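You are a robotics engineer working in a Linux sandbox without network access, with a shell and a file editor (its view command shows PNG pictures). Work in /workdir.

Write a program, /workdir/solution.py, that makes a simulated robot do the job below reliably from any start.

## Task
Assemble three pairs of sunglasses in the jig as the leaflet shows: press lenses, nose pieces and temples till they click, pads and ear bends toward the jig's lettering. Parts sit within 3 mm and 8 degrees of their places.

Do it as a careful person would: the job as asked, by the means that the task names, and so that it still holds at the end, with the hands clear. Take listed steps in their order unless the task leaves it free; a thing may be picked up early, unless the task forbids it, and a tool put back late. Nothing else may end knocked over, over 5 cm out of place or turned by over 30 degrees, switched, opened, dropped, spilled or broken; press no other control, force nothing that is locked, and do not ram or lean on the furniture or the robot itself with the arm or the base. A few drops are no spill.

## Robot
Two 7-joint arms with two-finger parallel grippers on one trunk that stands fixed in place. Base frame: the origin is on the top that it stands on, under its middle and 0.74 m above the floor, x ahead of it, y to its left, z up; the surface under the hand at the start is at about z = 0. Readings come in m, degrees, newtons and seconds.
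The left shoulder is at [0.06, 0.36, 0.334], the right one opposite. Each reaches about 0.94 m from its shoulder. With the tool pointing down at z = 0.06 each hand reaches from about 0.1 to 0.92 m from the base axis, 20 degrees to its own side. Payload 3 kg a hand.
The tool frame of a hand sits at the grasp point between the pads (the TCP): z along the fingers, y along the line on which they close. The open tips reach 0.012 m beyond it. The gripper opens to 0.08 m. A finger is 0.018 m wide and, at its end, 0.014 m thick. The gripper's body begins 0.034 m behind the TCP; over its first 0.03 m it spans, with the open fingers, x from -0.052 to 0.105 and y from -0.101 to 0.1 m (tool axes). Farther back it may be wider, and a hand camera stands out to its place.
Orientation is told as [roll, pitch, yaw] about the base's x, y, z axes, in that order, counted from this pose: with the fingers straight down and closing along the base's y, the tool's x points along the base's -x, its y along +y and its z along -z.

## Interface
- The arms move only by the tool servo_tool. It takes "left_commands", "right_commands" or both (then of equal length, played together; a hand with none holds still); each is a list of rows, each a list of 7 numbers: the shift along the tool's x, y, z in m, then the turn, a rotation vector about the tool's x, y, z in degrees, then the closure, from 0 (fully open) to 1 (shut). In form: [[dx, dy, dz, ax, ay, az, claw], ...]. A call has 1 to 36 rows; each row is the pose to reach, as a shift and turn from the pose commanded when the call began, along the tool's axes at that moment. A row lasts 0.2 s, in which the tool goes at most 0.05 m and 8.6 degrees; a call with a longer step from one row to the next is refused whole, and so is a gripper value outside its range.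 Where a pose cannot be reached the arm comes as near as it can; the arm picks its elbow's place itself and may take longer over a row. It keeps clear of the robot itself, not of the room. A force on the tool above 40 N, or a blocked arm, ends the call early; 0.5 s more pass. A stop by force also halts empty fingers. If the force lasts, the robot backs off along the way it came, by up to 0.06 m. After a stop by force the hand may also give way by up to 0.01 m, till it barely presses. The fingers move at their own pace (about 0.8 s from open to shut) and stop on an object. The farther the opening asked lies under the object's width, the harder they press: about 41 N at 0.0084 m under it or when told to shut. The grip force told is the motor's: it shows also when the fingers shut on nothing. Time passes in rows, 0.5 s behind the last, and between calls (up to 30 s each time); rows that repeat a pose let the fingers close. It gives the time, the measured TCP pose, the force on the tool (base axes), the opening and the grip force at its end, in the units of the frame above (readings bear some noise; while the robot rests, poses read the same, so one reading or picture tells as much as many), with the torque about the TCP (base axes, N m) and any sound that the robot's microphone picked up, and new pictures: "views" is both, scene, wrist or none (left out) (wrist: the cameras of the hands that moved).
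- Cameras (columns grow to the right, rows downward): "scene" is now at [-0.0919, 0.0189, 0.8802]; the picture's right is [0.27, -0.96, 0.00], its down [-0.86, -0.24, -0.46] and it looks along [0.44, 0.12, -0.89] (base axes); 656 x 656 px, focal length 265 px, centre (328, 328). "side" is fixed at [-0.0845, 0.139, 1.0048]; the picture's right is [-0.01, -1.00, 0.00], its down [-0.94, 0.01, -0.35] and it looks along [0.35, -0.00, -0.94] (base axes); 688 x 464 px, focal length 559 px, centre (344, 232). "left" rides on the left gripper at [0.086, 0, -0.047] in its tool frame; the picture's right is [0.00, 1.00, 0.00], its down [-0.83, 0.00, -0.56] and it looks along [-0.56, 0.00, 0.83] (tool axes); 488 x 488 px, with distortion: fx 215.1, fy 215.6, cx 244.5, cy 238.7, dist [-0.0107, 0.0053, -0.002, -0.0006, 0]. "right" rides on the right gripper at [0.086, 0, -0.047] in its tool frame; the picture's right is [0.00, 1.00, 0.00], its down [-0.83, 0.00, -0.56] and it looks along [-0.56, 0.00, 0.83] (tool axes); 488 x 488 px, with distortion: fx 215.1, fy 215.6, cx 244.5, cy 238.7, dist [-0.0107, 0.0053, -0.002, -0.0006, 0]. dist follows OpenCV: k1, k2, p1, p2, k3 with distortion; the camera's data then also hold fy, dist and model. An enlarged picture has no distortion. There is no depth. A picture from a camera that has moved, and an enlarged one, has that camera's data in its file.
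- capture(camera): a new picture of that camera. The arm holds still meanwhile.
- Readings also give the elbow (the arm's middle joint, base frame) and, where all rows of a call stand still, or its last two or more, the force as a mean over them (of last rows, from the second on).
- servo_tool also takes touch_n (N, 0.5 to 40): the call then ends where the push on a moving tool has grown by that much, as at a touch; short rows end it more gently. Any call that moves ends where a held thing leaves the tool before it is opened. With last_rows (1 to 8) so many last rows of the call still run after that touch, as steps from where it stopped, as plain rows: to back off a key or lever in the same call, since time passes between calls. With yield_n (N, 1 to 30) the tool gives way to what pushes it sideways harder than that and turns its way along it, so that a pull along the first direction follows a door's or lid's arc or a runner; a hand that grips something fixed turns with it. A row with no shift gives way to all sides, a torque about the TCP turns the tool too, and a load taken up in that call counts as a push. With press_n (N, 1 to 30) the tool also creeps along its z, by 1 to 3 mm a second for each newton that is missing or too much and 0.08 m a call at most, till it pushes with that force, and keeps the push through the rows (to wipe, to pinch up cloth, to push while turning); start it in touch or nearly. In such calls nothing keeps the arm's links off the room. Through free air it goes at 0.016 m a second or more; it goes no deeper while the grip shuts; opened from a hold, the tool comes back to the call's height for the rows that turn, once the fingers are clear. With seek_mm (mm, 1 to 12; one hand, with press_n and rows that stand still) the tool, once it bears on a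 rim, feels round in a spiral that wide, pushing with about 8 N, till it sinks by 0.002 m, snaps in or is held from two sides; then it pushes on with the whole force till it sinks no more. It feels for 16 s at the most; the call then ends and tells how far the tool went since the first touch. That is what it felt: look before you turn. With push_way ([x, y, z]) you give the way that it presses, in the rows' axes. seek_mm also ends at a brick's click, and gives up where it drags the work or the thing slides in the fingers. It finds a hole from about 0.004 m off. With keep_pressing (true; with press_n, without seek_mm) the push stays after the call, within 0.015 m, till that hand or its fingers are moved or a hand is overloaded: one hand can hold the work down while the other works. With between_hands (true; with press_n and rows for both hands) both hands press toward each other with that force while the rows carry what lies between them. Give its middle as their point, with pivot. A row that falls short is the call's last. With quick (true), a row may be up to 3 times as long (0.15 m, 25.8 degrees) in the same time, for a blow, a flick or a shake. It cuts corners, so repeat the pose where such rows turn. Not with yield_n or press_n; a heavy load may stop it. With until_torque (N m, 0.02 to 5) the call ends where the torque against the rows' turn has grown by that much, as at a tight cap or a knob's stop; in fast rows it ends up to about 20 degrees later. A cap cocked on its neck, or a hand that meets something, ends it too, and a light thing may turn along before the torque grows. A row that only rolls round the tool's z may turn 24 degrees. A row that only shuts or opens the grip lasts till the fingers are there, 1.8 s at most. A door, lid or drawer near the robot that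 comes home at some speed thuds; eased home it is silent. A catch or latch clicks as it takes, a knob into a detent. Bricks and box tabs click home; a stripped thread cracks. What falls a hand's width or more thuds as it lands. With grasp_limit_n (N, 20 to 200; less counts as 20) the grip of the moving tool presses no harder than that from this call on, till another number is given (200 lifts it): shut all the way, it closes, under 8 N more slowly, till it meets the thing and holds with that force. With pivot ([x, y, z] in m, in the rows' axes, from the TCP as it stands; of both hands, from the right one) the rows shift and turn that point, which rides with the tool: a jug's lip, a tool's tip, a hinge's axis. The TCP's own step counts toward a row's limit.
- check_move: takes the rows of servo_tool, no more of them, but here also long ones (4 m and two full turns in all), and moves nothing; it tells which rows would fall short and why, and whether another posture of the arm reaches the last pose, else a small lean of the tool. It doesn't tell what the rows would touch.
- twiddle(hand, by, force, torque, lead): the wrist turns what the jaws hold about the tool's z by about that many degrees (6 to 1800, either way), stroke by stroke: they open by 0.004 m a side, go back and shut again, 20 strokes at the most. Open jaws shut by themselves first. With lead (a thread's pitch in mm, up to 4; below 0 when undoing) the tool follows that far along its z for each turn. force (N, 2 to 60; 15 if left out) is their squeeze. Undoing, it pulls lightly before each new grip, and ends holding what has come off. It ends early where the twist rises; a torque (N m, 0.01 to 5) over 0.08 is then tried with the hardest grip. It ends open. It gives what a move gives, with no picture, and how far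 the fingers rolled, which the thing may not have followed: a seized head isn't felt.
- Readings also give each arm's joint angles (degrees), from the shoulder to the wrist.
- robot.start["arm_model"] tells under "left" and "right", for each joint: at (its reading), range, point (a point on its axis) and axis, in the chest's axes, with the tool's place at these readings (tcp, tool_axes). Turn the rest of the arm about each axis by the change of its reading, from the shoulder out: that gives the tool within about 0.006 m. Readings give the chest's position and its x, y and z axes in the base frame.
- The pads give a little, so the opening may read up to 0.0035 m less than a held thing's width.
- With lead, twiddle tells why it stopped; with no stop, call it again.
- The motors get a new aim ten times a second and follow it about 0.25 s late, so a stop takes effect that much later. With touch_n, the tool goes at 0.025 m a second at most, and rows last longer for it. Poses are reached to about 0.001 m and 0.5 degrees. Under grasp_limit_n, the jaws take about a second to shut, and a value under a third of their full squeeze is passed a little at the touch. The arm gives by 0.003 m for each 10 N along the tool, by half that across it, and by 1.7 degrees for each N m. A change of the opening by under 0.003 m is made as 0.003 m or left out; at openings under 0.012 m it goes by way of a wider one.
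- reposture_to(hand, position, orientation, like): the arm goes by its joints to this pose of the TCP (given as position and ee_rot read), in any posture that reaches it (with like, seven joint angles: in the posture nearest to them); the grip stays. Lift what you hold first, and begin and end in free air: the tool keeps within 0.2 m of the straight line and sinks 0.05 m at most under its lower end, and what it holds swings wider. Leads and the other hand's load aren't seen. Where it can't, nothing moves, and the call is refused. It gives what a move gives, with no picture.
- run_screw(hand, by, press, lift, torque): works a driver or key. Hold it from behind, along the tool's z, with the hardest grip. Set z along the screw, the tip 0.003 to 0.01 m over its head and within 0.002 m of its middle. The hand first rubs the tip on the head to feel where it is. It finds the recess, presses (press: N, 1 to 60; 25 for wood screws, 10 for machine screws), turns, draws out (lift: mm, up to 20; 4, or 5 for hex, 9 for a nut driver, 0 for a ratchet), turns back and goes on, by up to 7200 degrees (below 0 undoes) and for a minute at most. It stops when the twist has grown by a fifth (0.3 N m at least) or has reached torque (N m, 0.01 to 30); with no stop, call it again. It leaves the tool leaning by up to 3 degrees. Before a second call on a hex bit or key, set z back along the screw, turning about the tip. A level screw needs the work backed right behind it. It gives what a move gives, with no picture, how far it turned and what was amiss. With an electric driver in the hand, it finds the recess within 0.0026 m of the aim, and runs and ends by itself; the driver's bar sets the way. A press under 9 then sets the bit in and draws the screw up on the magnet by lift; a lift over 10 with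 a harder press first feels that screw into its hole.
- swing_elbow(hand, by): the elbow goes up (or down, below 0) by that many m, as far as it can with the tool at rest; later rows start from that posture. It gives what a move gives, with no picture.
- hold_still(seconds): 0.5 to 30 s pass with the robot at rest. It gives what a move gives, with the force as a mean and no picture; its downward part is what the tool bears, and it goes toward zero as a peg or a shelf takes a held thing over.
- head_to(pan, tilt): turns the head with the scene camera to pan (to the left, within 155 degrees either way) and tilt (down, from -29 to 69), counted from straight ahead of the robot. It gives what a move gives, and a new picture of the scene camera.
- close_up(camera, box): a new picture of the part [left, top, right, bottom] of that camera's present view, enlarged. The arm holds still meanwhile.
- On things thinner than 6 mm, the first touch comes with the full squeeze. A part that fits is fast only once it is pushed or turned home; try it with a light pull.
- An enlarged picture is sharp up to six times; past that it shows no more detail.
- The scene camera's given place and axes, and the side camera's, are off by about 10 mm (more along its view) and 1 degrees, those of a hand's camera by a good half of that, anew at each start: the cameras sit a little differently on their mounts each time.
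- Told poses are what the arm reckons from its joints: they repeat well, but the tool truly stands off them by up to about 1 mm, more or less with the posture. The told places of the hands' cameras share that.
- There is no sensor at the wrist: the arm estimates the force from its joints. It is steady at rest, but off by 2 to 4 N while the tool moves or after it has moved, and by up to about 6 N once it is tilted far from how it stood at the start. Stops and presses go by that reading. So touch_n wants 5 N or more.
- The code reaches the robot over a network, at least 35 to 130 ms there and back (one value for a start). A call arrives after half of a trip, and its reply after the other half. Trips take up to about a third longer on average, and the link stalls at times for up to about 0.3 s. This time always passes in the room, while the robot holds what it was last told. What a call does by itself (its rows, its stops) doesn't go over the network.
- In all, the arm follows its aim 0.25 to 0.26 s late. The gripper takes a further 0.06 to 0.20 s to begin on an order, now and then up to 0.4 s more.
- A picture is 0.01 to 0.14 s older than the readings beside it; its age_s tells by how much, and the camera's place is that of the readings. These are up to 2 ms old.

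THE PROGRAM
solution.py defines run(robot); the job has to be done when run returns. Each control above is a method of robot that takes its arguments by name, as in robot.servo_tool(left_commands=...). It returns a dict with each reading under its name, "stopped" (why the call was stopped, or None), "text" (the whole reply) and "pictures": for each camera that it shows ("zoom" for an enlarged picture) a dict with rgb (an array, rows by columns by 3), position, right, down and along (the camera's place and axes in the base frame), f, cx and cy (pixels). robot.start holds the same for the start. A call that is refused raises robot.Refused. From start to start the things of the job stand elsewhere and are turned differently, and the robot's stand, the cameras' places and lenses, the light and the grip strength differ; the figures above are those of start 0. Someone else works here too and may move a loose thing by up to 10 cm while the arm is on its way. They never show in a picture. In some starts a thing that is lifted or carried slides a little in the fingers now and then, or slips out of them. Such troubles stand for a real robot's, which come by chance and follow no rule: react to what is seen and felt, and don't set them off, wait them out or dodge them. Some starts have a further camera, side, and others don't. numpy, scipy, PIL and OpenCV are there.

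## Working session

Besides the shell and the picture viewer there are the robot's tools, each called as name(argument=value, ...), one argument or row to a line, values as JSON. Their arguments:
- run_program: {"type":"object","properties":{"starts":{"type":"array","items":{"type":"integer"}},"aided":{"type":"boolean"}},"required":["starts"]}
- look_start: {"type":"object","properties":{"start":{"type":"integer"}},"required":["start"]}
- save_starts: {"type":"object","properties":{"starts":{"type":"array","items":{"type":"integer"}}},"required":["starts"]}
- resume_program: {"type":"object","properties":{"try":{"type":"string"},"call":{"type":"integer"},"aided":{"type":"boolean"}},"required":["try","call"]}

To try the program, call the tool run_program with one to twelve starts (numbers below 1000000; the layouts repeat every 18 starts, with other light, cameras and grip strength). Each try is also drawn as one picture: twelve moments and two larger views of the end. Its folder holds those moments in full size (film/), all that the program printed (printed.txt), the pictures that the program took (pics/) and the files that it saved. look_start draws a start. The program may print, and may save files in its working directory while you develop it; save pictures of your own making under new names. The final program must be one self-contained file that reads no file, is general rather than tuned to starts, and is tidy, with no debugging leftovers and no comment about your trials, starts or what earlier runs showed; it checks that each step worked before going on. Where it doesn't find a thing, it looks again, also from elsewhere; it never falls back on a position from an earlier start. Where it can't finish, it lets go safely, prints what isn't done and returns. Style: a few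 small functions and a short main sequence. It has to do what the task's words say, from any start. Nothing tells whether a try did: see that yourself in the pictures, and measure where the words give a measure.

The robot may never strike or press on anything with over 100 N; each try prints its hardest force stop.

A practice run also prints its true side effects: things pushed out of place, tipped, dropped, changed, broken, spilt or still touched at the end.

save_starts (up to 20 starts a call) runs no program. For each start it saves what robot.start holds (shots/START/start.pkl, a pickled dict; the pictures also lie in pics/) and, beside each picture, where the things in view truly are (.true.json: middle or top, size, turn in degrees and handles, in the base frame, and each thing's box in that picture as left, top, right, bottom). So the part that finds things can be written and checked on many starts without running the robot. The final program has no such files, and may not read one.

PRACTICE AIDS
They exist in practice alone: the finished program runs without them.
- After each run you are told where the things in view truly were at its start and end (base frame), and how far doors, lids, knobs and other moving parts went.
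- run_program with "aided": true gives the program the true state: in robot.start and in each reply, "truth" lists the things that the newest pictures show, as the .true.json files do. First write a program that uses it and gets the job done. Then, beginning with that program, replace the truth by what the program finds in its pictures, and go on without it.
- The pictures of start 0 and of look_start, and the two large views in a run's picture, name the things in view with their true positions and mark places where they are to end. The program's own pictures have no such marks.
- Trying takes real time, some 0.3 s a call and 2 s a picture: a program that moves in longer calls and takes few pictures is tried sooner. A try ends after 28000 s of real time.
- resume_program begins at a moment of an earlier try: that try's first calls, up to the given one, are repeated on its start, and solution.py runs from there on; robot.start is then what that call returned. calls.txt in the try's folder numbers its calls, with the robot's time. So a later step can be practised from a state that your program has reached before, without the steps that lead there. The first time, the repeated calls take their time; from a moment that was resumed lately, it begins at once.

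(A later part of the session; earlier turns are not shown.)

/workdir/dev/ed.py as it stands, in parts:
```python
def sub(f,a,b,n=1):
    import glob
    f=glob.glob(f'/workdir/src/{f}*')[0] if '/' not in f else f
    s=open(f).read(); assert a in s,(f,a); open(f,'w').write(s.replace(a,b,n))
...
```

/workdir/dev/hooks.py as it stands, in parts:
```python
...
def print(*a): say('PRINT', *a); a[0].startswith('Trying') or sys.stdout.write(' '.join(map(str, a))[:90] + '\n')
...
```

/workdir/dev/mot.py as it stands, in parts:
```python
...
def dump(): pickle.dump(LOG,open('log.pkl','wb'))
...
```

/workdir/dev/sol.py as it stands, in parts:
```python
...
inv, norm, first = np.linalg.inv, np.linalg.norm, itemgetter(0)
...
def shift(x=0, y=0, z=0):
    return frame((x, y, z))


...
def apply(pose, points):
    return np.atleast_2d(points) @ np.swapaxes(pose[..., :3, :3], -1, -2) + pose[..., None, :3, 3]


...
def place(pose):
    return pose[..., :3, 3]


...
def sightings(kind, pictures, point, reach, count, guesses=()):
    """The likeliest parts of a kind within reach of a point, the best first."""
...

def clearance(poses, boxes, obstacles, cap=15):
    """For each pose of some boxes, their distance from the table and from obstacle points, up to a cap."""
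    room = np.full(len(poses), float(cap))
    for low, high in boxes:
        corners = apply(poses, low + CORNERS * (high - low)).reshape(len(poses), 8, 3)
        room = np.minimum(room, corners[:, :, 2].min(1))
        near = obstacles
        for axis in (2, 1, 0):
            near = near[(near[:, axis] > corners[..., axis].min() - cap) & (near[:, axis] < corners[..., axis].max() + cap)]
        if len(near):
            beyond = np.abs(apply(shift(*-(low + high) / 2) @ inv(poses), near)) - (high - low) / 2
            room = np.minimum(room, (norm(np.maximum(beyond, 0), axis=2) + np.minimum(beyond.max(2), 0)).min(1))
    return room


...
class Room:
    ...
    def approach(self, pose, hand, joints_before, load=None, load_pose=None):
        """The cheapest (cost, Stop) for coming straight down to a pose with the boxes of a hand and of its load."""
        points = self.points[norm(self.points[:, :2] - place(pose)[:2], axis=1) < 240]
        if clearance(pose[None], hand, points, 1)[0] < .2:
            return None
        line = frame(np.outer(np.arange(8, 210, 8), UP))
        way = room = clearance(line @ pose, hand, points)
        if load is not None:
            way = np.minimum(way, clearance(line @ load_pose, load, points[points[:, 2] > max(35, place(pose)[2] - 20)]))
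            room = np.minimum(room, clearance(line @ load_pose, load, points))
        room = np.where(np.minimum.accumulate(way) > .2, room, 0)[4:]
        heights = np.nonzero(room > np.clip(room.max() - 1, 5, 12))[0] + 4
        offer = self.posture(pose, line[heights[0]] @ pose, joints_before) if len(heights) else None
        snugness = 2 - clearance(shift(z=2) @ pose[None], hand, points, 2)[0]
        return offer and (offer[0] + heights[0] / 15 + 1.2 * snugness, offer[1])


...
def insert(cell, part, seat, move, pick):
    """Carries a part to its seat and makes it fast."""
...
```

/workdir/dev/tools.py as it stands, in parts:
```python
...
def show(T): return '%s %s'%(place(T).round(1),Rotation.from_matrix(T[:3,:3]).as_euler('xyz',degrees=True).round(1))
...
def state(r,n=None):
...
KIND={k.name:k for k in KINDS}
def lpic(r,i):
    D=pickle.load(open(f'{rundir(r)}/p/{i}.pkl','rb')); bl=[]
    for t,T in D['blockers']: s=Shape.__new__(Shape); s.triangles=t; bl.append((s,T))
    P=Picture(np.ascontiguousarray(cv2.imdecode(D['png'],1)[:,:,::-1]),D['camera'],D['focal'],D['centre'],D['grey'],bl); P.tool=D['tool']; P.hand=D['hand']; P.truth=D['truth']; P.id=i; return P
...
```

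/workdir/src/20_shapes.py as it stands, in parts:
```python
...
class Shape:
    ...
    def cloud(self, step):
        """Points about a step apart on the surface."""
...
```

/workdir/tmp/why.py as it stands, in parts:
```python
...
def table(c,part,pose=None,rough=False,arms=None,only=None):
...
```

```bash
cd /workdir && cat dev/hooks.py build.sh tmp/w6.py tmp/why.py; cat tmp/modes.txt; ls tmp/resume.txt
```

```text
# ================================================================ DEV HOOKS
import os, pickle, time, traceback, sys
np.set_printoptions(suppress=True, linewidth=200, precision=1)
_G = dict(n=0, t=0, pic=0, truth=None, quiet=0, cell=None)
def say(*a):
    with open('log.txt', 'a') as f: f.write('%4d %5.0f %4.0f ' % (_G['n'], _G['t'], time.process_time()) + ' '.join(str(x) for x in a) + '\n')
def _show(T): return '%s%s' % (place(T).round(1), Rotation.from_matrix(T[:3, :3]).as_euler('xyz', degrees=True).round(1))
def _rel(T):
    c = _G['cell']; return _show(T if c is None or c.jig is None else inv(c.jig) @ T)
class _Proxy:
    def __init__(s, r): s.r, s.start, s.Refused = r, r.start, r.Refused
    def __getattr__(s, name):
        def call(**kw):
            try: r = getattr(s.r, name)(**kw)
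            except s.r.Refused as e:
                _G['n'] += 1; say('   REFUSED', name, str(e)[:200], {k: np.round(v, 3) for k, v in kw.items() if k in ('position', 'like')}); raise
            _G['n'] += 1; _G['t'] = r.get('t', _G['t'])
            if r.get('truth') is not None: _G['truth'] = r['truth']
            if name != 'close_up':
                h = kw.get('hand') or ('left' if 'left_commands' in kw else 'right')
                extra = [l for l in r['text'].split('\n') if l and not l.startswith(('left_', 'right_', 't:', 'chest', 'head', 'truth', 'left joints', 'right joints', 'stopped in', 'stops so'))]
                say('   .', name[:5], h[0], {k: v for k, v in kw.items() if k.endswith('_n') or k.endswith('_mm')} or '', np.array(r[h + '_position']) * 1e3, np.array(r[h + '_ee_rot']).round().astype(int),
                    'F', np.array(r[h + '_contact_force']).round().astype(int), 'w%.1f' % (r[h + '_gripper_width'] * 1e3), 'q%s' % np.array(r[h + '_joint angles']).round().astype(int) if name[0] == 'r' else '',
                    ' | '.join(extra)[:200], ('STOP ' + r['stopped'][-110:]) if r['stopped'] else '')
            return r
        return call
def _wrap(owner, name, after=None, before=None):
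    f = getattr(owner, name) if owner else globals()[name]
    def g(*a, **k):
        if before: before(*a, **k)
        r = f(*a, **k)
        if after: after(r, *a, **k)
        return r
    setattr(owner, name, g) if owner else globals().__setitem__(name, g)
def _snapped(P, arm, *a, **k):
    _G['pic'] += 1; P.id = _G['pic']; os.makedirs('p', exist_ok=True)
    pickle.dump(dict(png=cv2.imencode('.jpg', P.image[:, :, ::-1], [1, 96])[1], camera=P.camera, focal=P.focal, centre=P.centre, grey=P.grey, tool=arm.pose, hand=arm.name,
                     blockers=[(s.triangles, T) for s, T in P.blockers], truth=_G['truth']), open('p/%d.pkl' % P.id, 'wb'))
    say('   pic', P.id, arm.name[0])
def _name(shape):
    return next((k.name for k in KINDS if k.shape is shape), 'JIG' if shape is JIG else 'STATION' if shape is STATION else 'SHEET' if shape is SHEET else 'fingers')
def _fitted(T, shape, guess, pictures, *a, **k):
    with open('fits.pkl', 'ab') as f: pickle.dump((_name(shape), [p.id for p in pictures], guess, T, a), f)
    if not _G['quiet']: say('  fit', _name(shape), [p.id for p in pictures], _rel(T), 'd', twist(inv(guess) @ T), 'sup %.2f' % support(shape, T, pictures[0], .45))
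def _true(part):
    key = part.kind.name.replace(' front', ' sunglass').replace(' temple', ' click')
    T = [t for t in _G['truth'] or [] if key in t['name']]
    if not T: return ''
    t = min(T, key=lambda t: norm(np.array(t['centre']) * 1e3 - part.middle()))
    return 'TRUE d%s tilt %s' % (part.middle() - np.array(t['centre']) * 1e3, t['tilt'])
def _hush(*a, **k): _G['quiet'] += 1
def _sighted(found, kind, pictures, *a, **k):
    _G['quiet'] -= 1
    with open('sight.pkl', 'ab') as f: pickle.dump((kind.name, [p.id for p in pictures], [(p.merit, p.pose) for p in found]), f)
    if found and (found[0].merit > .1 or len(pictures) > 1):
        say('  sight', kind.name, [p.id for p in pictures], ' '.join('%.2f' % p.merit for p in found), _rel(found[0].pose), _true(found[0]))
def _planned(k, move):
    say(' plan', move.kind.name, k and '%s cost %.1f open %d%s pick %s' % (k.stop.arm.name, k.grip.cost, k.grip.opening, ' rough' * k.grip.rough, _rel(k.stop.pose @ DOWN)))
def _state(cell, seat):
    say('WORK', seat.kind.name, seat.colour, seat.place)
    os.makedirs('s', exist_ok=True)
    pickle.dump(dict(jig=cell.jig, leaflet=cell.leaflet, arm=cell.arm and cell.arm.name, arms=[(a.mount, a.grey, a.claw, a.aim, a.joints) for a in cell.arms], pic=_G['pic'], n=_G['n'],
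                     parts=[(p.kind.name, p.pose, p.merit, p.seat and (p.seat.colour, p.seat.place), p.tries) for p in cell.parts], tumbled=[p.may_have_tumbled for p in cell.parts]), open('s/%d.pkl' % _G['n'], 'wb'))
_wrap(None, 'silhouette', lambda r, p, *a: setattr(r, 'id', p.id)); _wrap(Arm, 'snap', _snapped); _wrap(None, 'fit', _fitted); _wrap(None, 'sightings', _sighted, _hush); _wrap(Move, 'pick', _planned); _wrap(None, 'work_on', None, _state)
_wrap(Cell, '__init__', lambda r, c, *a: _G.update(cell=c))
_wrap(Cell, 'calibrate', lambda r, c, arm: say('CALIB', arm.name, twist(arm.mount).round(2).tolist(), _show(c.jig), arm.grey))
_wrap(Cell, 'read_rack', lambda r, c: say('RACK', [(p.kind.name[:3], round(float(p.merit), 2)) for p in c.parts]))
_wrap(Cell, 'search', lambda r, c, *a: say('SEARCHED missing', [k.name for k in c.missing()]))
_wrap(None, 'measure_hold', lambda r, arm, *a: say(' HOLD', arm.held.kind.name, twist(inv(_G['g0']) @ arm.grip.pose)), lambda arm, *a: _G.update(g0=arm.grip.pose))
_wrap(Arm, 'lower', lambda r, arm, goal: arm.held and say(' GAP', arm.held.kind.name, '%.1f' % (r - 2)))
_wrap(None, 'press_home', lambda r, c, part, *a: say(' PRESSED', part.kind.name, r))
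_wrap(None, 'insert', lambda r, c, part, *a: say('DONE', part.kind.name, _rel(part.pose)))
_wrap(None, 'nudge', None, lambda c, part: say(' ASIDE', 'NUDGE'))
_wrap(None, 'set_aside', None, lambda c, part: say(' ASIDE', part.kind.name))
_wrap(None, 'hand_over', lambda r, c, g: say(' PASSED', twist(inv(g.pose) @ c.arm.grip.pose), 'w', c.arm.width), lambda c, g: say(' ASIDE', 'RELAY'))
_wrap(None, 'bow', lambda r, *a: say('  bow', np.round(r, 2).tolist()))
_wrap(None, 'check_side', lambda r, c: say(' ASIDE', 'side %s' % ('flipped' if (inv(_G['g1']) @ c.arm.grip.pose)[2, 2] < 0 else 'same')), lambda c: _G.update(g1=c.arm.grip.pose))
_wrap(None, 'set_on', None, lambda c, way, gap: say('  put', _rel(way.stop.pose @ DOWN), 'goal', _rel(way.goal)))
def print(*a): say('PRINT', *a); a[0].startswith('Trying') or sys.stdout.write(' '.join(map(str, a))[:90] + '\n')
def _modes(mode):
    """practice faults: flip = lenses put upside down, dropX = parts let fall while carried, tossX = the same from a steeply leaning hand"""
    R = np.random.default_rng(_G['start']); all_steps = list(STEPS); dropped = Counter()
    if mode == 'flip':
        STEPS[:] = all_steps[:2]
        def spoil(cell, seats):
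            for kind in LENS.values() if seats is all_steps[1] else []:
                try:
                    part = max(loose(cell, kind), key=lambda p: p.pose[2, 2]); say('WORK spoil', kind.name)
                    measure(cell, part); m = move_aside(cell, part); down = m.goals[:, 2, 2] < 0
                    m = Move(cell, part, m.goals[down][:12], turns('y', [0]), m.costs[:1, down][:, :12]); m.may_pass = lambda: True
                    m.second_grips = None; gs = [g._replace(pose=kind.flips[1] @ g.pose) for g in kind.grips if g.cost < 1.2]
                    m.seconds = cache(lambda arm: sorted([(6 + c + w.grip.cost, w) for c, w in filter(None, [m.way(arm, g, arm.parked) for g in gs])], key=first))
                    if not (k := m.pick()): continue
                    take(cell, part, k); stop = deliver(m, 8); let_go(cell.arm, stop)
                    part.pose = shift(z=1) @ part.pose @ kind.flips[1]; part.may_have_tumbled = True; part.tries = -2
                except Mishap as e: say('PRINT spoil', e); recover(cell, e)
        _wrap(None, 'do_step', None, spoil)
    if mode[:4] in ('drop', 'toss'):
        k = 'FLNT'.index(mode[4]); STEPS[:] = [all_steps[i] for i in sorted({0, k})]
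        def drop(cell, way, gap):
            arm = cell.arm; part = arm.held; stop = way.stop
            if gap < 8 and part.kind in [s.kind for s in all_steps[k]] and dropped[part.kind] < (3 if k == 2 else 1) and sum(dropped.values()) < 3:
                dropped[part.kind] += 1; blend = R.uniform(0, 1)
                joints = arm.joints + blend * (stop.joints - arm.joints); pose = arm.chain.forward(joints[None])[0][0]
                pose = shift(z=25) @ pose @ turn('y', R.uniform(-25, 25)); joints = arm.chain.solve(pose, joints[None])[0][0]
                if mode[:4] == 'toss':
                    tries = [frame(place(cell.jig) + (R.uniform(-190, -150), R.uniform(-80, 80), 95)) @ yaw @ turn('y', -80) @ DOWN for yaw in yaws(20)]
                    room = cell.room(arm); tries = [t for t in tries if room.around_hand(t[None])[0] > 10]
                    offer = cheapest([(0, (t, t, arm.joints)) for t in tries], room.posture)
                    if offer: pose, joints = offer[1].pose, offer[1].joints
                cell.go(Stop(arm, pose, pose, joints)); say('PRINT DROP', part.kind.name)
                arm.robot.servo_tool(**{arm.name + '_commands': [[0] * 6 + [max(0, 1 - (arm.width + 25) / 80)]] * 3}); arm.play([arm.aim] * 6)
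        _wrap(None, 'set_on', None, drop)
def _which(robot):
    """the start's number, by its saved first picture"""
    best = (9, 0)
    for n in dict(l.split() for l in open('/workdir/tmp/modes.txt')):
        S = pickle.load(open(f'/workdir/shots/{n}/start.pkl', 'rb'))
        best = min(best, (sum(np.abs(np.subtract(S['pictures'][c]['position'], robot.start['pictures'][c]['position'])).sum() for c in ('left', 'right', 'scene')), int(n)))
    return best[1] if best[0] < .001 else 0
_run = run
def run(robot):
    proxy = _Proxy(robot); _G['start'] = _which(robot)
    _modes(dict(l.split() for l in open('/workdir/tmp/modes.txt')).get(str(_G['start']), ''))
    if os.path.exists('/workdir/tmp/resume.txt'):
        folder, n = open('/workdir/tmp/resume.txt').read().split()
        S = pickle.load(open(f'/workdir/runs/{folder}/s/{n}.pkl', 'rb')); first = pickle.load(open(f'/workdir/runs/{folder}/start.pkl', 'rb'))
        _G.update(n=S['n'], pic=S['pic']); proxy.start = first
        def prepare(c):
            c.leaflet = S['leaflet']; c.set_jig(S['jig']); c.arm = next((a for a in c.arms if a.name == S['arm']), None)
            for a, (a.mount, a.grey, a.claw, a.aim, _) in zip(c.arms, S['arms']): a.read(robot.start)
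            for name, pose, m, seat, tries in S['parts']:
                p = Part(next(k for k in KINDS if k.name == name), pose, m); p.tries = tries; p.may_have_tumbled = S.get('tumbled', [0] * 99)[len(c.parts)]; c.parts.append(p)
                p.seat = seat and next(s for step in STEPS for s in step if s.kind is p.kind and (s.colour, s.place[1]) == (seat[0], seat[1][1]))
        Cell.prepare = prepare
    else:
        pickle.dump(dict(robot.start), open('start.pkl', 'wb'))
    try: _run(proxy)
    except Exception:
        say(traceback.format_exc()); sys.stdout.write(traceback.format_exc()[-600:])
    say('END')
#!/bin/bash
# build.sh [dev]: joins src/*.py into sol.py (for offline tests) and, with an argument, into solution.py
cd /workdir; cat src/*.py > dev/sol.py
[ "$1" = final ] && cp dev/sol.py solution.py
[ "$1" = dev ] && cat dev/sol.py dev/hooks.py > solution.py
exit 0
import sys; sys.path.insert(0,'/workdir/tmp')
from why import *
r='033_start37'; c=state(r,982)
for b in c.arms: b.joints,b.pose,b.width=b.parked,b.parking,30
for name,ids,pt,seat in [('red temple',[280,281],(-96,387),3),('cream temple',[272,273],(-60,115),1),('cream temple',[301,302],(-70,125),1)]:
    k=KIND[name]; P=[lpic(r,i) for i in ids]
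    p=sightings(k,P,apply(c.jig,np.r_[pt,14])[0],20,1)[0]; gap=c.heights(p.cloud()).min(); print('gap',gap); p.pose=shift(z=-max(gap,-1.5)*(gap<2.5))@p.pose
    c.parts.append(p); t=time.time()
    m=Move(c,p,seat_pose(c,STEPS[3][seat])[None],turns('x',[0])); k1=m.pick(); print(name,k1 and (k1.stop.arm.name,k1.grip.cost,show(k1.stop.pose@DOWN),show(k1.grip.pose@DOWN)),'%.0f'%(time.time()-t))
    if k1: o=m.onward(k1.stop.arm,k1.grip,k1.stop.joints); print('  then',o[1].stop.arm.name,show(o[1].stop.pose@DOWN))
    m=move_aside(c,p); k1=m.pick(); print(' aside',k1 and (k1.stop.arm.name,k1.grip.cost,show(k1.stop.pose@DOWN)),'%.0f'%(time.time()-t))
    if k1: o=m.onward(k1.stop.arm,k1.grip,k1.stop.joints); print('  then',o[1].stop.arm.name,show(o[1].stop.pose@DOWN),show(o[1].goal))
    c.parts.remove(p)
import sys; sys.path.insert(0,'/workdir/dev')
from tools import *
def why(room,pose,hand,load,jb):
    points = room.points[norm(room.points[:, :2] - place(pose)[:2], axis=1) < 240]
    sn = clearance(pose[None], hand, points, 4)[0]
    if sn<.2: return 'snug%.1f'%sn
    line = frame(np.outer(np.arange(8, 210, 8), UP)) @ pose
    overhead = points[points[:, 2] > max(35, place(pose)[2] - 20)]
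    r = np.minimum(clearance(line, hand, points), clearance(line@load[1], load[0], overhead))
    free = (np.minimum.accumulate(r) > .2) & (np.minimum(r, clearance(line@load[1], load[0], points)) > 5)
    h = np.nonzero(free[4:])[0] + 4
    if not len(h): return 'line'
    ch=room.arm.chain; hover=line[h[0]]
    high=ch.postures(hover)
    if not len(high): return 'noIK'
    low,us=ch.solve(pose,high)
    if not us.any(): return 'noIKlow'
    rm=room.around_arm(np.vstack([high,low])).reshape(2,-1).min(0)
    o=room.posture(pose,hover,jb)
    if o: return 'OK%.1f'%o[0]
    return 'post '+' '.join('r%d/j%d/q%d'%(a,b,c) for a,b,c,u in zip(rm,np.abs(high-low).max(1),low[:,2],us) if u)
def table(c,part,pose=None,rough=False,arms=None,only=None):
    pose=part.pose if pose is None else pose; k=part.kind
    for a in arms or c.arms:
        room=c.room(a,part); C=Counter(); ex={}
        for i,(tw,g) in enumerate([*product(k.twins,k.grips),*product([np.eye(4)],part.rough_grips() if rough else [])]):
            T=pose@tw@g.pose
            if T[2,2]<-.55 and abs(T[2,1])<.6:
                w=why(room,T,hand_boxes(g.width,g.opening),(k.box,inv(g.pose)),a.joints); key=w[:4].rstrip('0123456789.-'); C[key]+=1; ex.setdefault(key,[]).append((w,int(angle(-T[:3,2],UP)),round(float(g.cost),1)))
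        print(a.name,dict(C)); 
        for key in ex:
            if key in('OK','post'): print('   ',ex[key][:6])
            if key=='snug': print('   best snug',max(ex[key],key=lambda e:float(e[0][4:])))
def first_state(r):
    ns=sorted(int(f.split('/')[-1][:-4]) for f in glob.glob(rundir(r)+'/s/*.pkl')); c=state(r,ns[0])
    for b in c.arms: b.joints,b.pose,b.width=b.parked,b.parking,30
    return c
def near(c,x,y): return min(c.parts,key=lambda p:norm(place(inv(c.jig)@p.pose)[:2]-(x,y)))
if __name__=='__main__':
    r,x,y=sys.argv[1],float(sys.argv[2]),float(sys.argv[3]); c=first_state(r); p=near(c,x,y)
    print(p.kind.name,show(p.pose),'%.2f'%p.merit); table(c,p,rough=len(sys.argv)>4)
36 flip
38 flip
42 flip
37 dropT
39 dropT
40 tossL
44 tossF
45 tossFls: cannot access 'tmp/resume.txt': No such file or directory
```

```bash
cd /workdir && cat > tmp/w7.py <<'E'
import sys; sys.path.insert(0,'/workdir/tmp')
from why import *
r='033_start37'; c=state(r,982)
for b in c.arms: b.joints,b.pose,b.width=b.parked,b.parking,30
print(show(c.jig), [ (p.kind.name, show(inv(c.jig)@p.pose)) for p in c.parts if 'temple' in p.kind.name])
out=[]
for name,ids,pt,seat in [('red temple',[280,281],(-96,387),3),('cream temple',[272,273],(-60,115),1),('cream temple',[301,302],(-70,125),1)]:
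    k=KIND[name]; P=[lpic(r,i) for i in ids]
    p=sightings(k,P,apply(c.jig,np.r_[pt,14])[0],20,1)[0]; gap=c.heights(p.cloud()).min(); print('gap',gap); p.pose=shift(z=-max(gap,-1.5)*(gap<2.5))@p.pose
    c.parts.append(p); t=time.time()
    print(name, show(inv(c.jig)@p.pose), p.cloud()[:,2].min(), p.cloud()[:,2].max())
    table(c,p); print('rough'); table(c,p,rough=True)
    out.append((name,p.pose))
    c.parts.remove(p)
pickle.dump(out,open('tmp/edge.pkl','wb'))
E
python tmp/w7.py; sed -n 1,167p src/20_shapes.py
```

```text
[365.4  20.5   0.9] [ 0.   0.  -0.1] [('cream temple', '[-64.  -66.5  25.4] [ 0.  0. -0.]'), ('red temple', '[  8.  -66.5  25.4] [ 0.  0. -0.]'), ('black temple', '[ 80.  -66.5  25.4] [ 0.  0. -0.]'), ('black temple', '[80.  66.5 25.4] [ 0.  0. -0.]')]
gap -3.6747739738072456
red temple [-105.3  452.7   10.2] [-12.9 -79.3 110.6] 4.078268706684476 30.08108078348699
left {'snug': 27, 'line': 45}
   best snug ('snug-1.0', 29, 5.0)
right {'snug': 27, 'line': 45}
   best snug ('snug-1.0', 29, 5.0)
rough
left {'snug': 27, 'line': 45}
   best snug ('snug-1.0', 29, 5.0)
right {'snug': 27, 'line': 45}
   best snug ('snug-1.0', 29, 5.0)
gap -0.6595893616087292
cream temple [-2.4 85.7 13. ] [-51.7 -76.5  18.9] 2.140645991357422 29.973771698613376
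left {'snug': 38, 'line': 34}
   best snug ('snug-1.2', 33, 2.2)
right {'snug': 38, 'line': 34}
   best snug ('snug-1.2', 33, 2.2)
rough
left {'snug': 38, 'line': 34}
   best snug ('snug-1.2', 33, 2.2)
right {'snug': 38, 'line': 34}
   best snug ('snug-1.2', 33, 2.2)
gap -1.5307973105675385
cream temple [-3.3 85.2 12.7] [ 10.9 -80.5 -41.8] 3.8202274968452077 30.848233944911655
left {'snug': 33, 'line': 39}
   best snug ('snug-1.1', 29, 4.5)
right {'snug': 33, 'line': 39}
   best snug ('snug-1.1', 29, 4.5)
rough
left {'snug': 33, 'line': 39}
   best snug ('snug-1.1', 29, 4.5)
right {'snug': 33, 'line': 39}
   best snug ('snug-1.1', 29, 4.5)
# ---------------------------------------------------------------- shapes

def rectangle(x, y, z, half_x, half_y):
    return np.array([(x + i * half_x, y + j * half_y, z) for i, j in ((-1, -1), (1, -1), (1, 1), (-1, 1))])


def oval(x, y, z, half_x, half_y, power=2, offset=0, count=40):
    """A superellipse, moved outward by an offset."""
    angles = np.arange(count) * 2 * np.pi / count
    ray = np.c_[np.cos(angles), np.sin(angles)]
    rim = ray / norm(ray, power, axis=1)[:, None] * (half_x, half_y)
    outward = unit(np.sign(ray) * np.abs(ray) ** (power - 1) / (half_x, half_y))
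    return np.c_[rim + offset * outward + (x, y), np.full(count, z)]


def solid(rings):
    """Closes a stack of rings at both ends. A list of rings that ends as it began is closed already."""
    rings = np.array(rings, float)
    caps = np.broadcast_to(rings.mean(1, keepdims=True), rings.shape)
    return np.concatenate([caps[:1], rings, caps[-1:]])


def box(x0, x1, y0, y1, z0, z1):
    return solid([rectangle((x0 + x1) / 2, (y0 + y1) / 2, z, abs(x1 - x0) / 2, abs(y1 - y0) / 2) for z in (z0, z1)])


def lathe(x, y, profile, count=20):
    return [oval(x, y, z, radius, radius, count=count) for radius, z in profile]


class Shape:
    """The surface of a rigid thing, made of stacks of rings."""

    def __init__(self, *stacks):
        quads, edges = [], []
        for stack in map(np.array, stacks):
            a, d = stack[:-1], stack[1:]
            b, c = np.roll(a, -1, 1), np.roll(d, -1, 1)
            normal = unit(np.cross(c - a, d - b))
            quads.append(np.stack([a, b, c, d, normal], 2).reshape(-1, 5, 3))
            for end, axis in ((b, 0), (d, 1)):
                edges.append(np.stack([a, end, normal, np.roll(normal, 1, axis)], 2).reshape(-1, 4, 3))
        self.quads, self.edges = np.vstack(quads), np.vstack(edges)
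        triangles = np.vstack([self.quads[:, [0, 1, 2]], self.quads[:, [0, 2, 3]]])
        areas = norm(np.cross(triangles[:, 1] - triangles[:, 0], triangles[:, 2] - triangles[:, 0]), axis=1) / 2
        self.triangles = triangles[areas > 1e-6]
        corners = self.quads[:, 0]
        self.middle = (corners.min(0) + corners.max(0)) / 2
        self.radius = norm(corners - self.middle, axis=1).max()

    def cloud(self, step):
        """Points about a step apart on the surface."""
        points = []
        for a, b, c, d, _ in self.quads:
            u = np.linspace(0, 1, int(max(norm(b - a), norm(c - d)) / step) + 2)[:, None, None]
            v = np.linspace(0, 1, int(max(norm(d - a), norm(c - b)) / step) + 2)[:, None]
            points.append(((a + (b - a) * u) * (1 - v) + (d + (c - d) * u) * v).reshape(-1, 3))
        points = np.vstack(points)
        return points[np.unique(np.round(points / step), axis=0, return_index=True)[1]]

    def hides(self, points, eye):
        """Tells which points lie behind this shape as seen from the eye."""
        rays = self.triangles - eye
        rays = rays[np.linalg.det(rays) < -1e-6]
        sight = points - eye
        weights = inv(rays.transpose(0, 2, 1)).astype(np.float32) @ sight.T.astype(np.float32)
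        return ((weights.min(1) > -1e-6) & (weights.sum(1) > 1 + 0.2 / norm(sight, axis=1))).any(0)

    def outline(self, eye, count):
        """Points on the creases and contours that the eye sees, and the edges' directions there."""
        start, end, left, right = self.edges.transpose(1, 0, 2)
        facing = [((eye - start) * normal).sum(1) > 0 for normal in (left, right)]
        seen = (facing[0] != facing[1]) | (facing[0] & ((left * right).sum(1) < 0.8))
        start, along = start[seen], (end - start)[seen]
        lengths = np.r_[0, np.cumsum(norm(along, axis=1))]
        marks = (np.arange(count) + 0.5) / count * lengths[-1]
        k = np.searchsorted(lengths, marks) - 1
        points = start[k] + unit(along[k]) * (marks - lengths[k])[:, None]
        seen = ~self.hides(points, eye)
        return points[seen], unit(along[k])[seen]

    def skin(self, eye, count):
        """Points on the faces that the eye sees, evenly spread over its view."""
        views = np.maximum(-np.linalg.det(self.triangles - eye), 0)
        k = np.searchsorted(np.cumsum(views), (np.arange(count) + 0.5) / count * views.sum())
        points = (self.triangles[k] * rng.dirichlet((2, 2, 2), count)[:, :, None]).sum(1)
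        return points[~self.hides(points, eye)]


def front_shape(lens):
    """Face down on z = 0, brow toward +x."""
    rim = [(3.2, 0), (4, 1.1), (4, 5.5), (3.3, 6.4), (1.5, 6.4), (.3, 4.7), (.3, 2.6), (-1.3, 2.6), (-1.3, 0), (3.2, 0)]
    socket = [(0, 6.5, 5), (12.4, 6.5, 5), (12.4, 4.55, 3.05), (10.9, 3.15, 1.65), (3, 3.15, 1.65)]
    return Shape(*[[oval(0, y, z, *lens, offset) for offset, z in rim] for y in (-33, 33)],
                 *[solid([rectangle(8, y, *level) for level in socket]) for y in (-66.5, 66.5)],
                 box(4, 12, -12, 12, 1.5, 5.4), solid(lathe(8, 0, [(1.8, 4), (1.8, 9.8), (.9, 10.8)], 12)))


def lens_shape(lens):
    """The lower side of its edge on z = 0, bulging downward."""
    half_x, half_y, power = lens
    levels = [(.01, -1.9), (.6, -1.25), (1, 0), (1, 2), (.6, .75), (.01, .1)]
    return Shape([oval(0, 0, z, half_x * size, half_y * size, power) for size, z in levels])


def nose_shape():
    """The middle of its hub at the origin, pads toward -x."""
    hub = lathe(0, 0, [(5.5, -4.8), (5.5, 4.8), (3.2, 4.8), (2, 3.6), (2, -3.6), (3.2, -4.8), (5.5, -4.8)])
    pad = [(-4.8, .6), (-4.2, 0), (4.2, 0), (4.8, .6)]
    return Shape(hub, *[apply(turn('z', -17.6 * side),
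                              solid([oval(-10.2, 3.6 * side, z, 7.1 - cut, 1.72 - cut, 8, 0, 16) for z, cut in pad]))
                        for side in (-1, 1)])


def temple_shape():
    """Upright, its shoulder at the origin, the ear bend toward -x."""
    shaft = [(0, 0, 4.8), (0, 24, 4.8), (0, 60, 3.45), (0, 88, 3), (-4, 101, 3.4), (-12.5, 116, 4.6),
             (-25, 133, 5.4), (-30, 138.2, 2.6)]
    return Shape(solid([rectangle(x, 0, z, half, 2) for x, z, half in shaft]), box(-5.2, 5.2, -2.3, 2.3, 3.2, 6.4),
                 solid([rectangle(0, 0, z, 3 - cut, 1.5 - cut) for z, cut in ((-6.6, .8), (-5.6, 0), (0, 0))]))


def finger_solids(opening):
    """Both fingers in the tool frame: pad, backing and shank."""
    tip = [(-5.5, 8.8), (8.7, 8.8), (10.6, 7.9), (12, 5.5)]
    sections = [[(z, half, inner, outer) for z, half in tip] for inner, outer in ((0, 9.5), (9.5, 14.5))]
    sections.append([(-37, 10.5, 17.8, 27), (-24, 10, 17.8, 26.7), (-5.5, 8.8, 8.4, 15.7)])
    return [solid([rectangle(0, side * (opening + inner + outer) / 2, z, half, (outer - inner) / 2)
                   for z, half, inner, outer in section]) for section in sections for side in (-1, 1)]


def jig_solids():
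    """The jig's plate with its three nests, its lettering toward -x."""
    solids = [box(-117.4, 117.4, -97.4, 97.4, 0, 8)]
    for row in ROWS.values():
        solids.append(box(row - 16, row + 18, -76, 76, 8, 13))
        for side in (-1, 1):
            end = shift(row + 8) @ turn('z', 90 - 90 * side)
            walls = [[rectangle(0, 77 - half, z, 12, half) for z, half in ((8, 2.6), (17.4, 2.6), (20.4, 1.35))]]
            walls += [[rectangle(x * (12 - half), 68.2, z, half, 3.8) for z, half in ((8, 2.6), (17.4, 2.6), (20.4, 1.3))]
                      for x in (-1, 1)]
            solids += [apply(end, solid(rings)) for rings in walls + [lathe(0, 88, [(6, 8), (6, 8.5)])]]
    return solids


def tray_solids():
    """The trays and the temple rack beside the jig."""
    solids = [box(-111.5, 111.5, 130, 269, 0, 6), box(-111.5, 111.5, -323, -128, 0, 6), box(-123, 123, 313, 356, 0, 6)]
    for row in ROWS.values():
        solids += [box(row - 11, row + 11, 134, 266, 6, 18), box(row - 13, row + 13, -306, -282, 6, 12)]
        solids += [solid(lathe(row, y, [(11, 6), (11, 22)])) for y in (-160, -232)]
    return solids


ROWS = {'cream': -72, 'red': 0, 'black': 72}
LENSES = {'cream': (17, 24, 2), 'red': (22.5, 22.5, 2), 'black': (19, 24, 3.9)}
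RACK = [shift(x, 335, 12.5) @ turn('z', -90) @ turn('y', -3) for x in range(-100, 101, 40)]
JIG = Shape(*jig_solids())
NESTS = Shape(*[box(row - 10, row + 12, -55, 55, 12.9, 13) for row in ROWS.values()])
HOLDERS = Shape(*[box(x - 7, x + 7, 325, 345, 6, 32) for x in place(np.array(RACK))[:, 0]])
STATION = Shape(*jig_solids(), *tray_solids())
SHEET = Shape(solid([rectangle(0, 0, 0, 1, 215), rectangle(152, 0, 264, 1, 215)]))
LEAFLET = Shape(solid([rectangle(86, 0, 0, 87, 220), rectangle(163, 0, 268, 10, 220)]))
SURROUNDINGS = Shape(box(-140, 130, -700, -445, 0, 8), box(-115, 115, -700, -465, 0, 170),
                     box(130, 370, -900, -500, 0, 275), box(365, 366, -900, 610, 0, 1000),
                     box(-700, 365, 595, 596, 0, 1000))
```

```bash
cd /workdir && cat dev/ed.py && python - <<'E'
import sys; sys.path.insert(0,'dev')
from ed import *
sub('60','''def clearance(poses, boxes, obstacles, cap=15):''','''def clearance(poses, boxes, obstacles, cap=15, table=0):''')
sub('60','''room = np.minimum(room, corners[:, :, 2].min(1))''','''room = np.minimum(room, corners[:, :, 2].min(1) - table)''')
sub('60','''            way = np.minimum(way, clearance(line @ load_pose, load, points[points[:, 2] > max(35, place(pose)[2] - 20)]))
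''','''            overhead = points[points[:, 2] > max(35, place(pose)[2] - 20)]
            way = np.minimum(way, clearance(line @ load_pose, load, overhead, table=-np.inf))
''')
E
./build.sh; python tmp/w6.py
```

```text
def sub(f,a,b,n=1):
    import glob
    f=glob.glob(f'/workdir/src/{f}*')[0] if '/' not in f else f
    s=open(f).read(); assert a in s,(f,a); open(f,'w').write(s.replace(a,b,n))
def between(f,a,b,new):
    import glob
    f=glob.glob(f'/workdir/src/{f}*')[0] if '/' not in f else f
    s=open(f).read(); i=s.index(a); j=s.index(b,i+1) if b else len(s); open(f,'w').write(s[:i]+new+s[j:])
gap -3.6747739738072456
red temple ('right', 4.25, '[270.4 396.6  36. ] [  2.4  -0.4 -82.2]', '[10.5 -0.  80.5] [  0. -80. 180.]') 3
  then left [365.5  87.  144.3] [ 0.  -0.  -0.1]
 aside ('right', 4.5, '[270.4 396.2  36.5] [-2.4 -9.6 98.2]') 4
  then right [200.5  79.8  61.2] [-0.  10.  89.9] [200.6 144.6   6.3] [  0.  -60.   89.9]
gap -0.6497004823877184
cream temple ('right', 4.25, '[299.1 151.2  35.7] [ 11.3   1.6 148.3]', '[10.5 -0.  80.5] [  0. -80. 180.]') 3
  then left [293.5  87.1 144.3] [ 0.  -0.  -0.1]
 aside ('right', 4.25, '[299.1 151.2  35.7] [ 11.3   1.6 148.3]') 5
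  then right [200.5  80.1  60.7] [  0.  -20.  -90.1] [200.6 144.6   6.3] [  0.  -60.   89.9]
gap -1.5492067381282268
cream temple ('right', 4.25, '[295.4 145.3  36.9] [ -1.8   0.7 148.8]', '[10.5 -0.  80.5] [  0. -80. 180.]') 3
  then left [293.5  87.1 144.3] [ 0.  -0.  -0.1]
 aside ('right', 4.25, '[295.4 145.3  36.9] [ -1.8   0.7 148.8]') 5
  then right [200.5  80.1  60.7] [  0.  -20.  -90.1] [200.6 144.6   6.3] [  0.  -60.   89.9]
```

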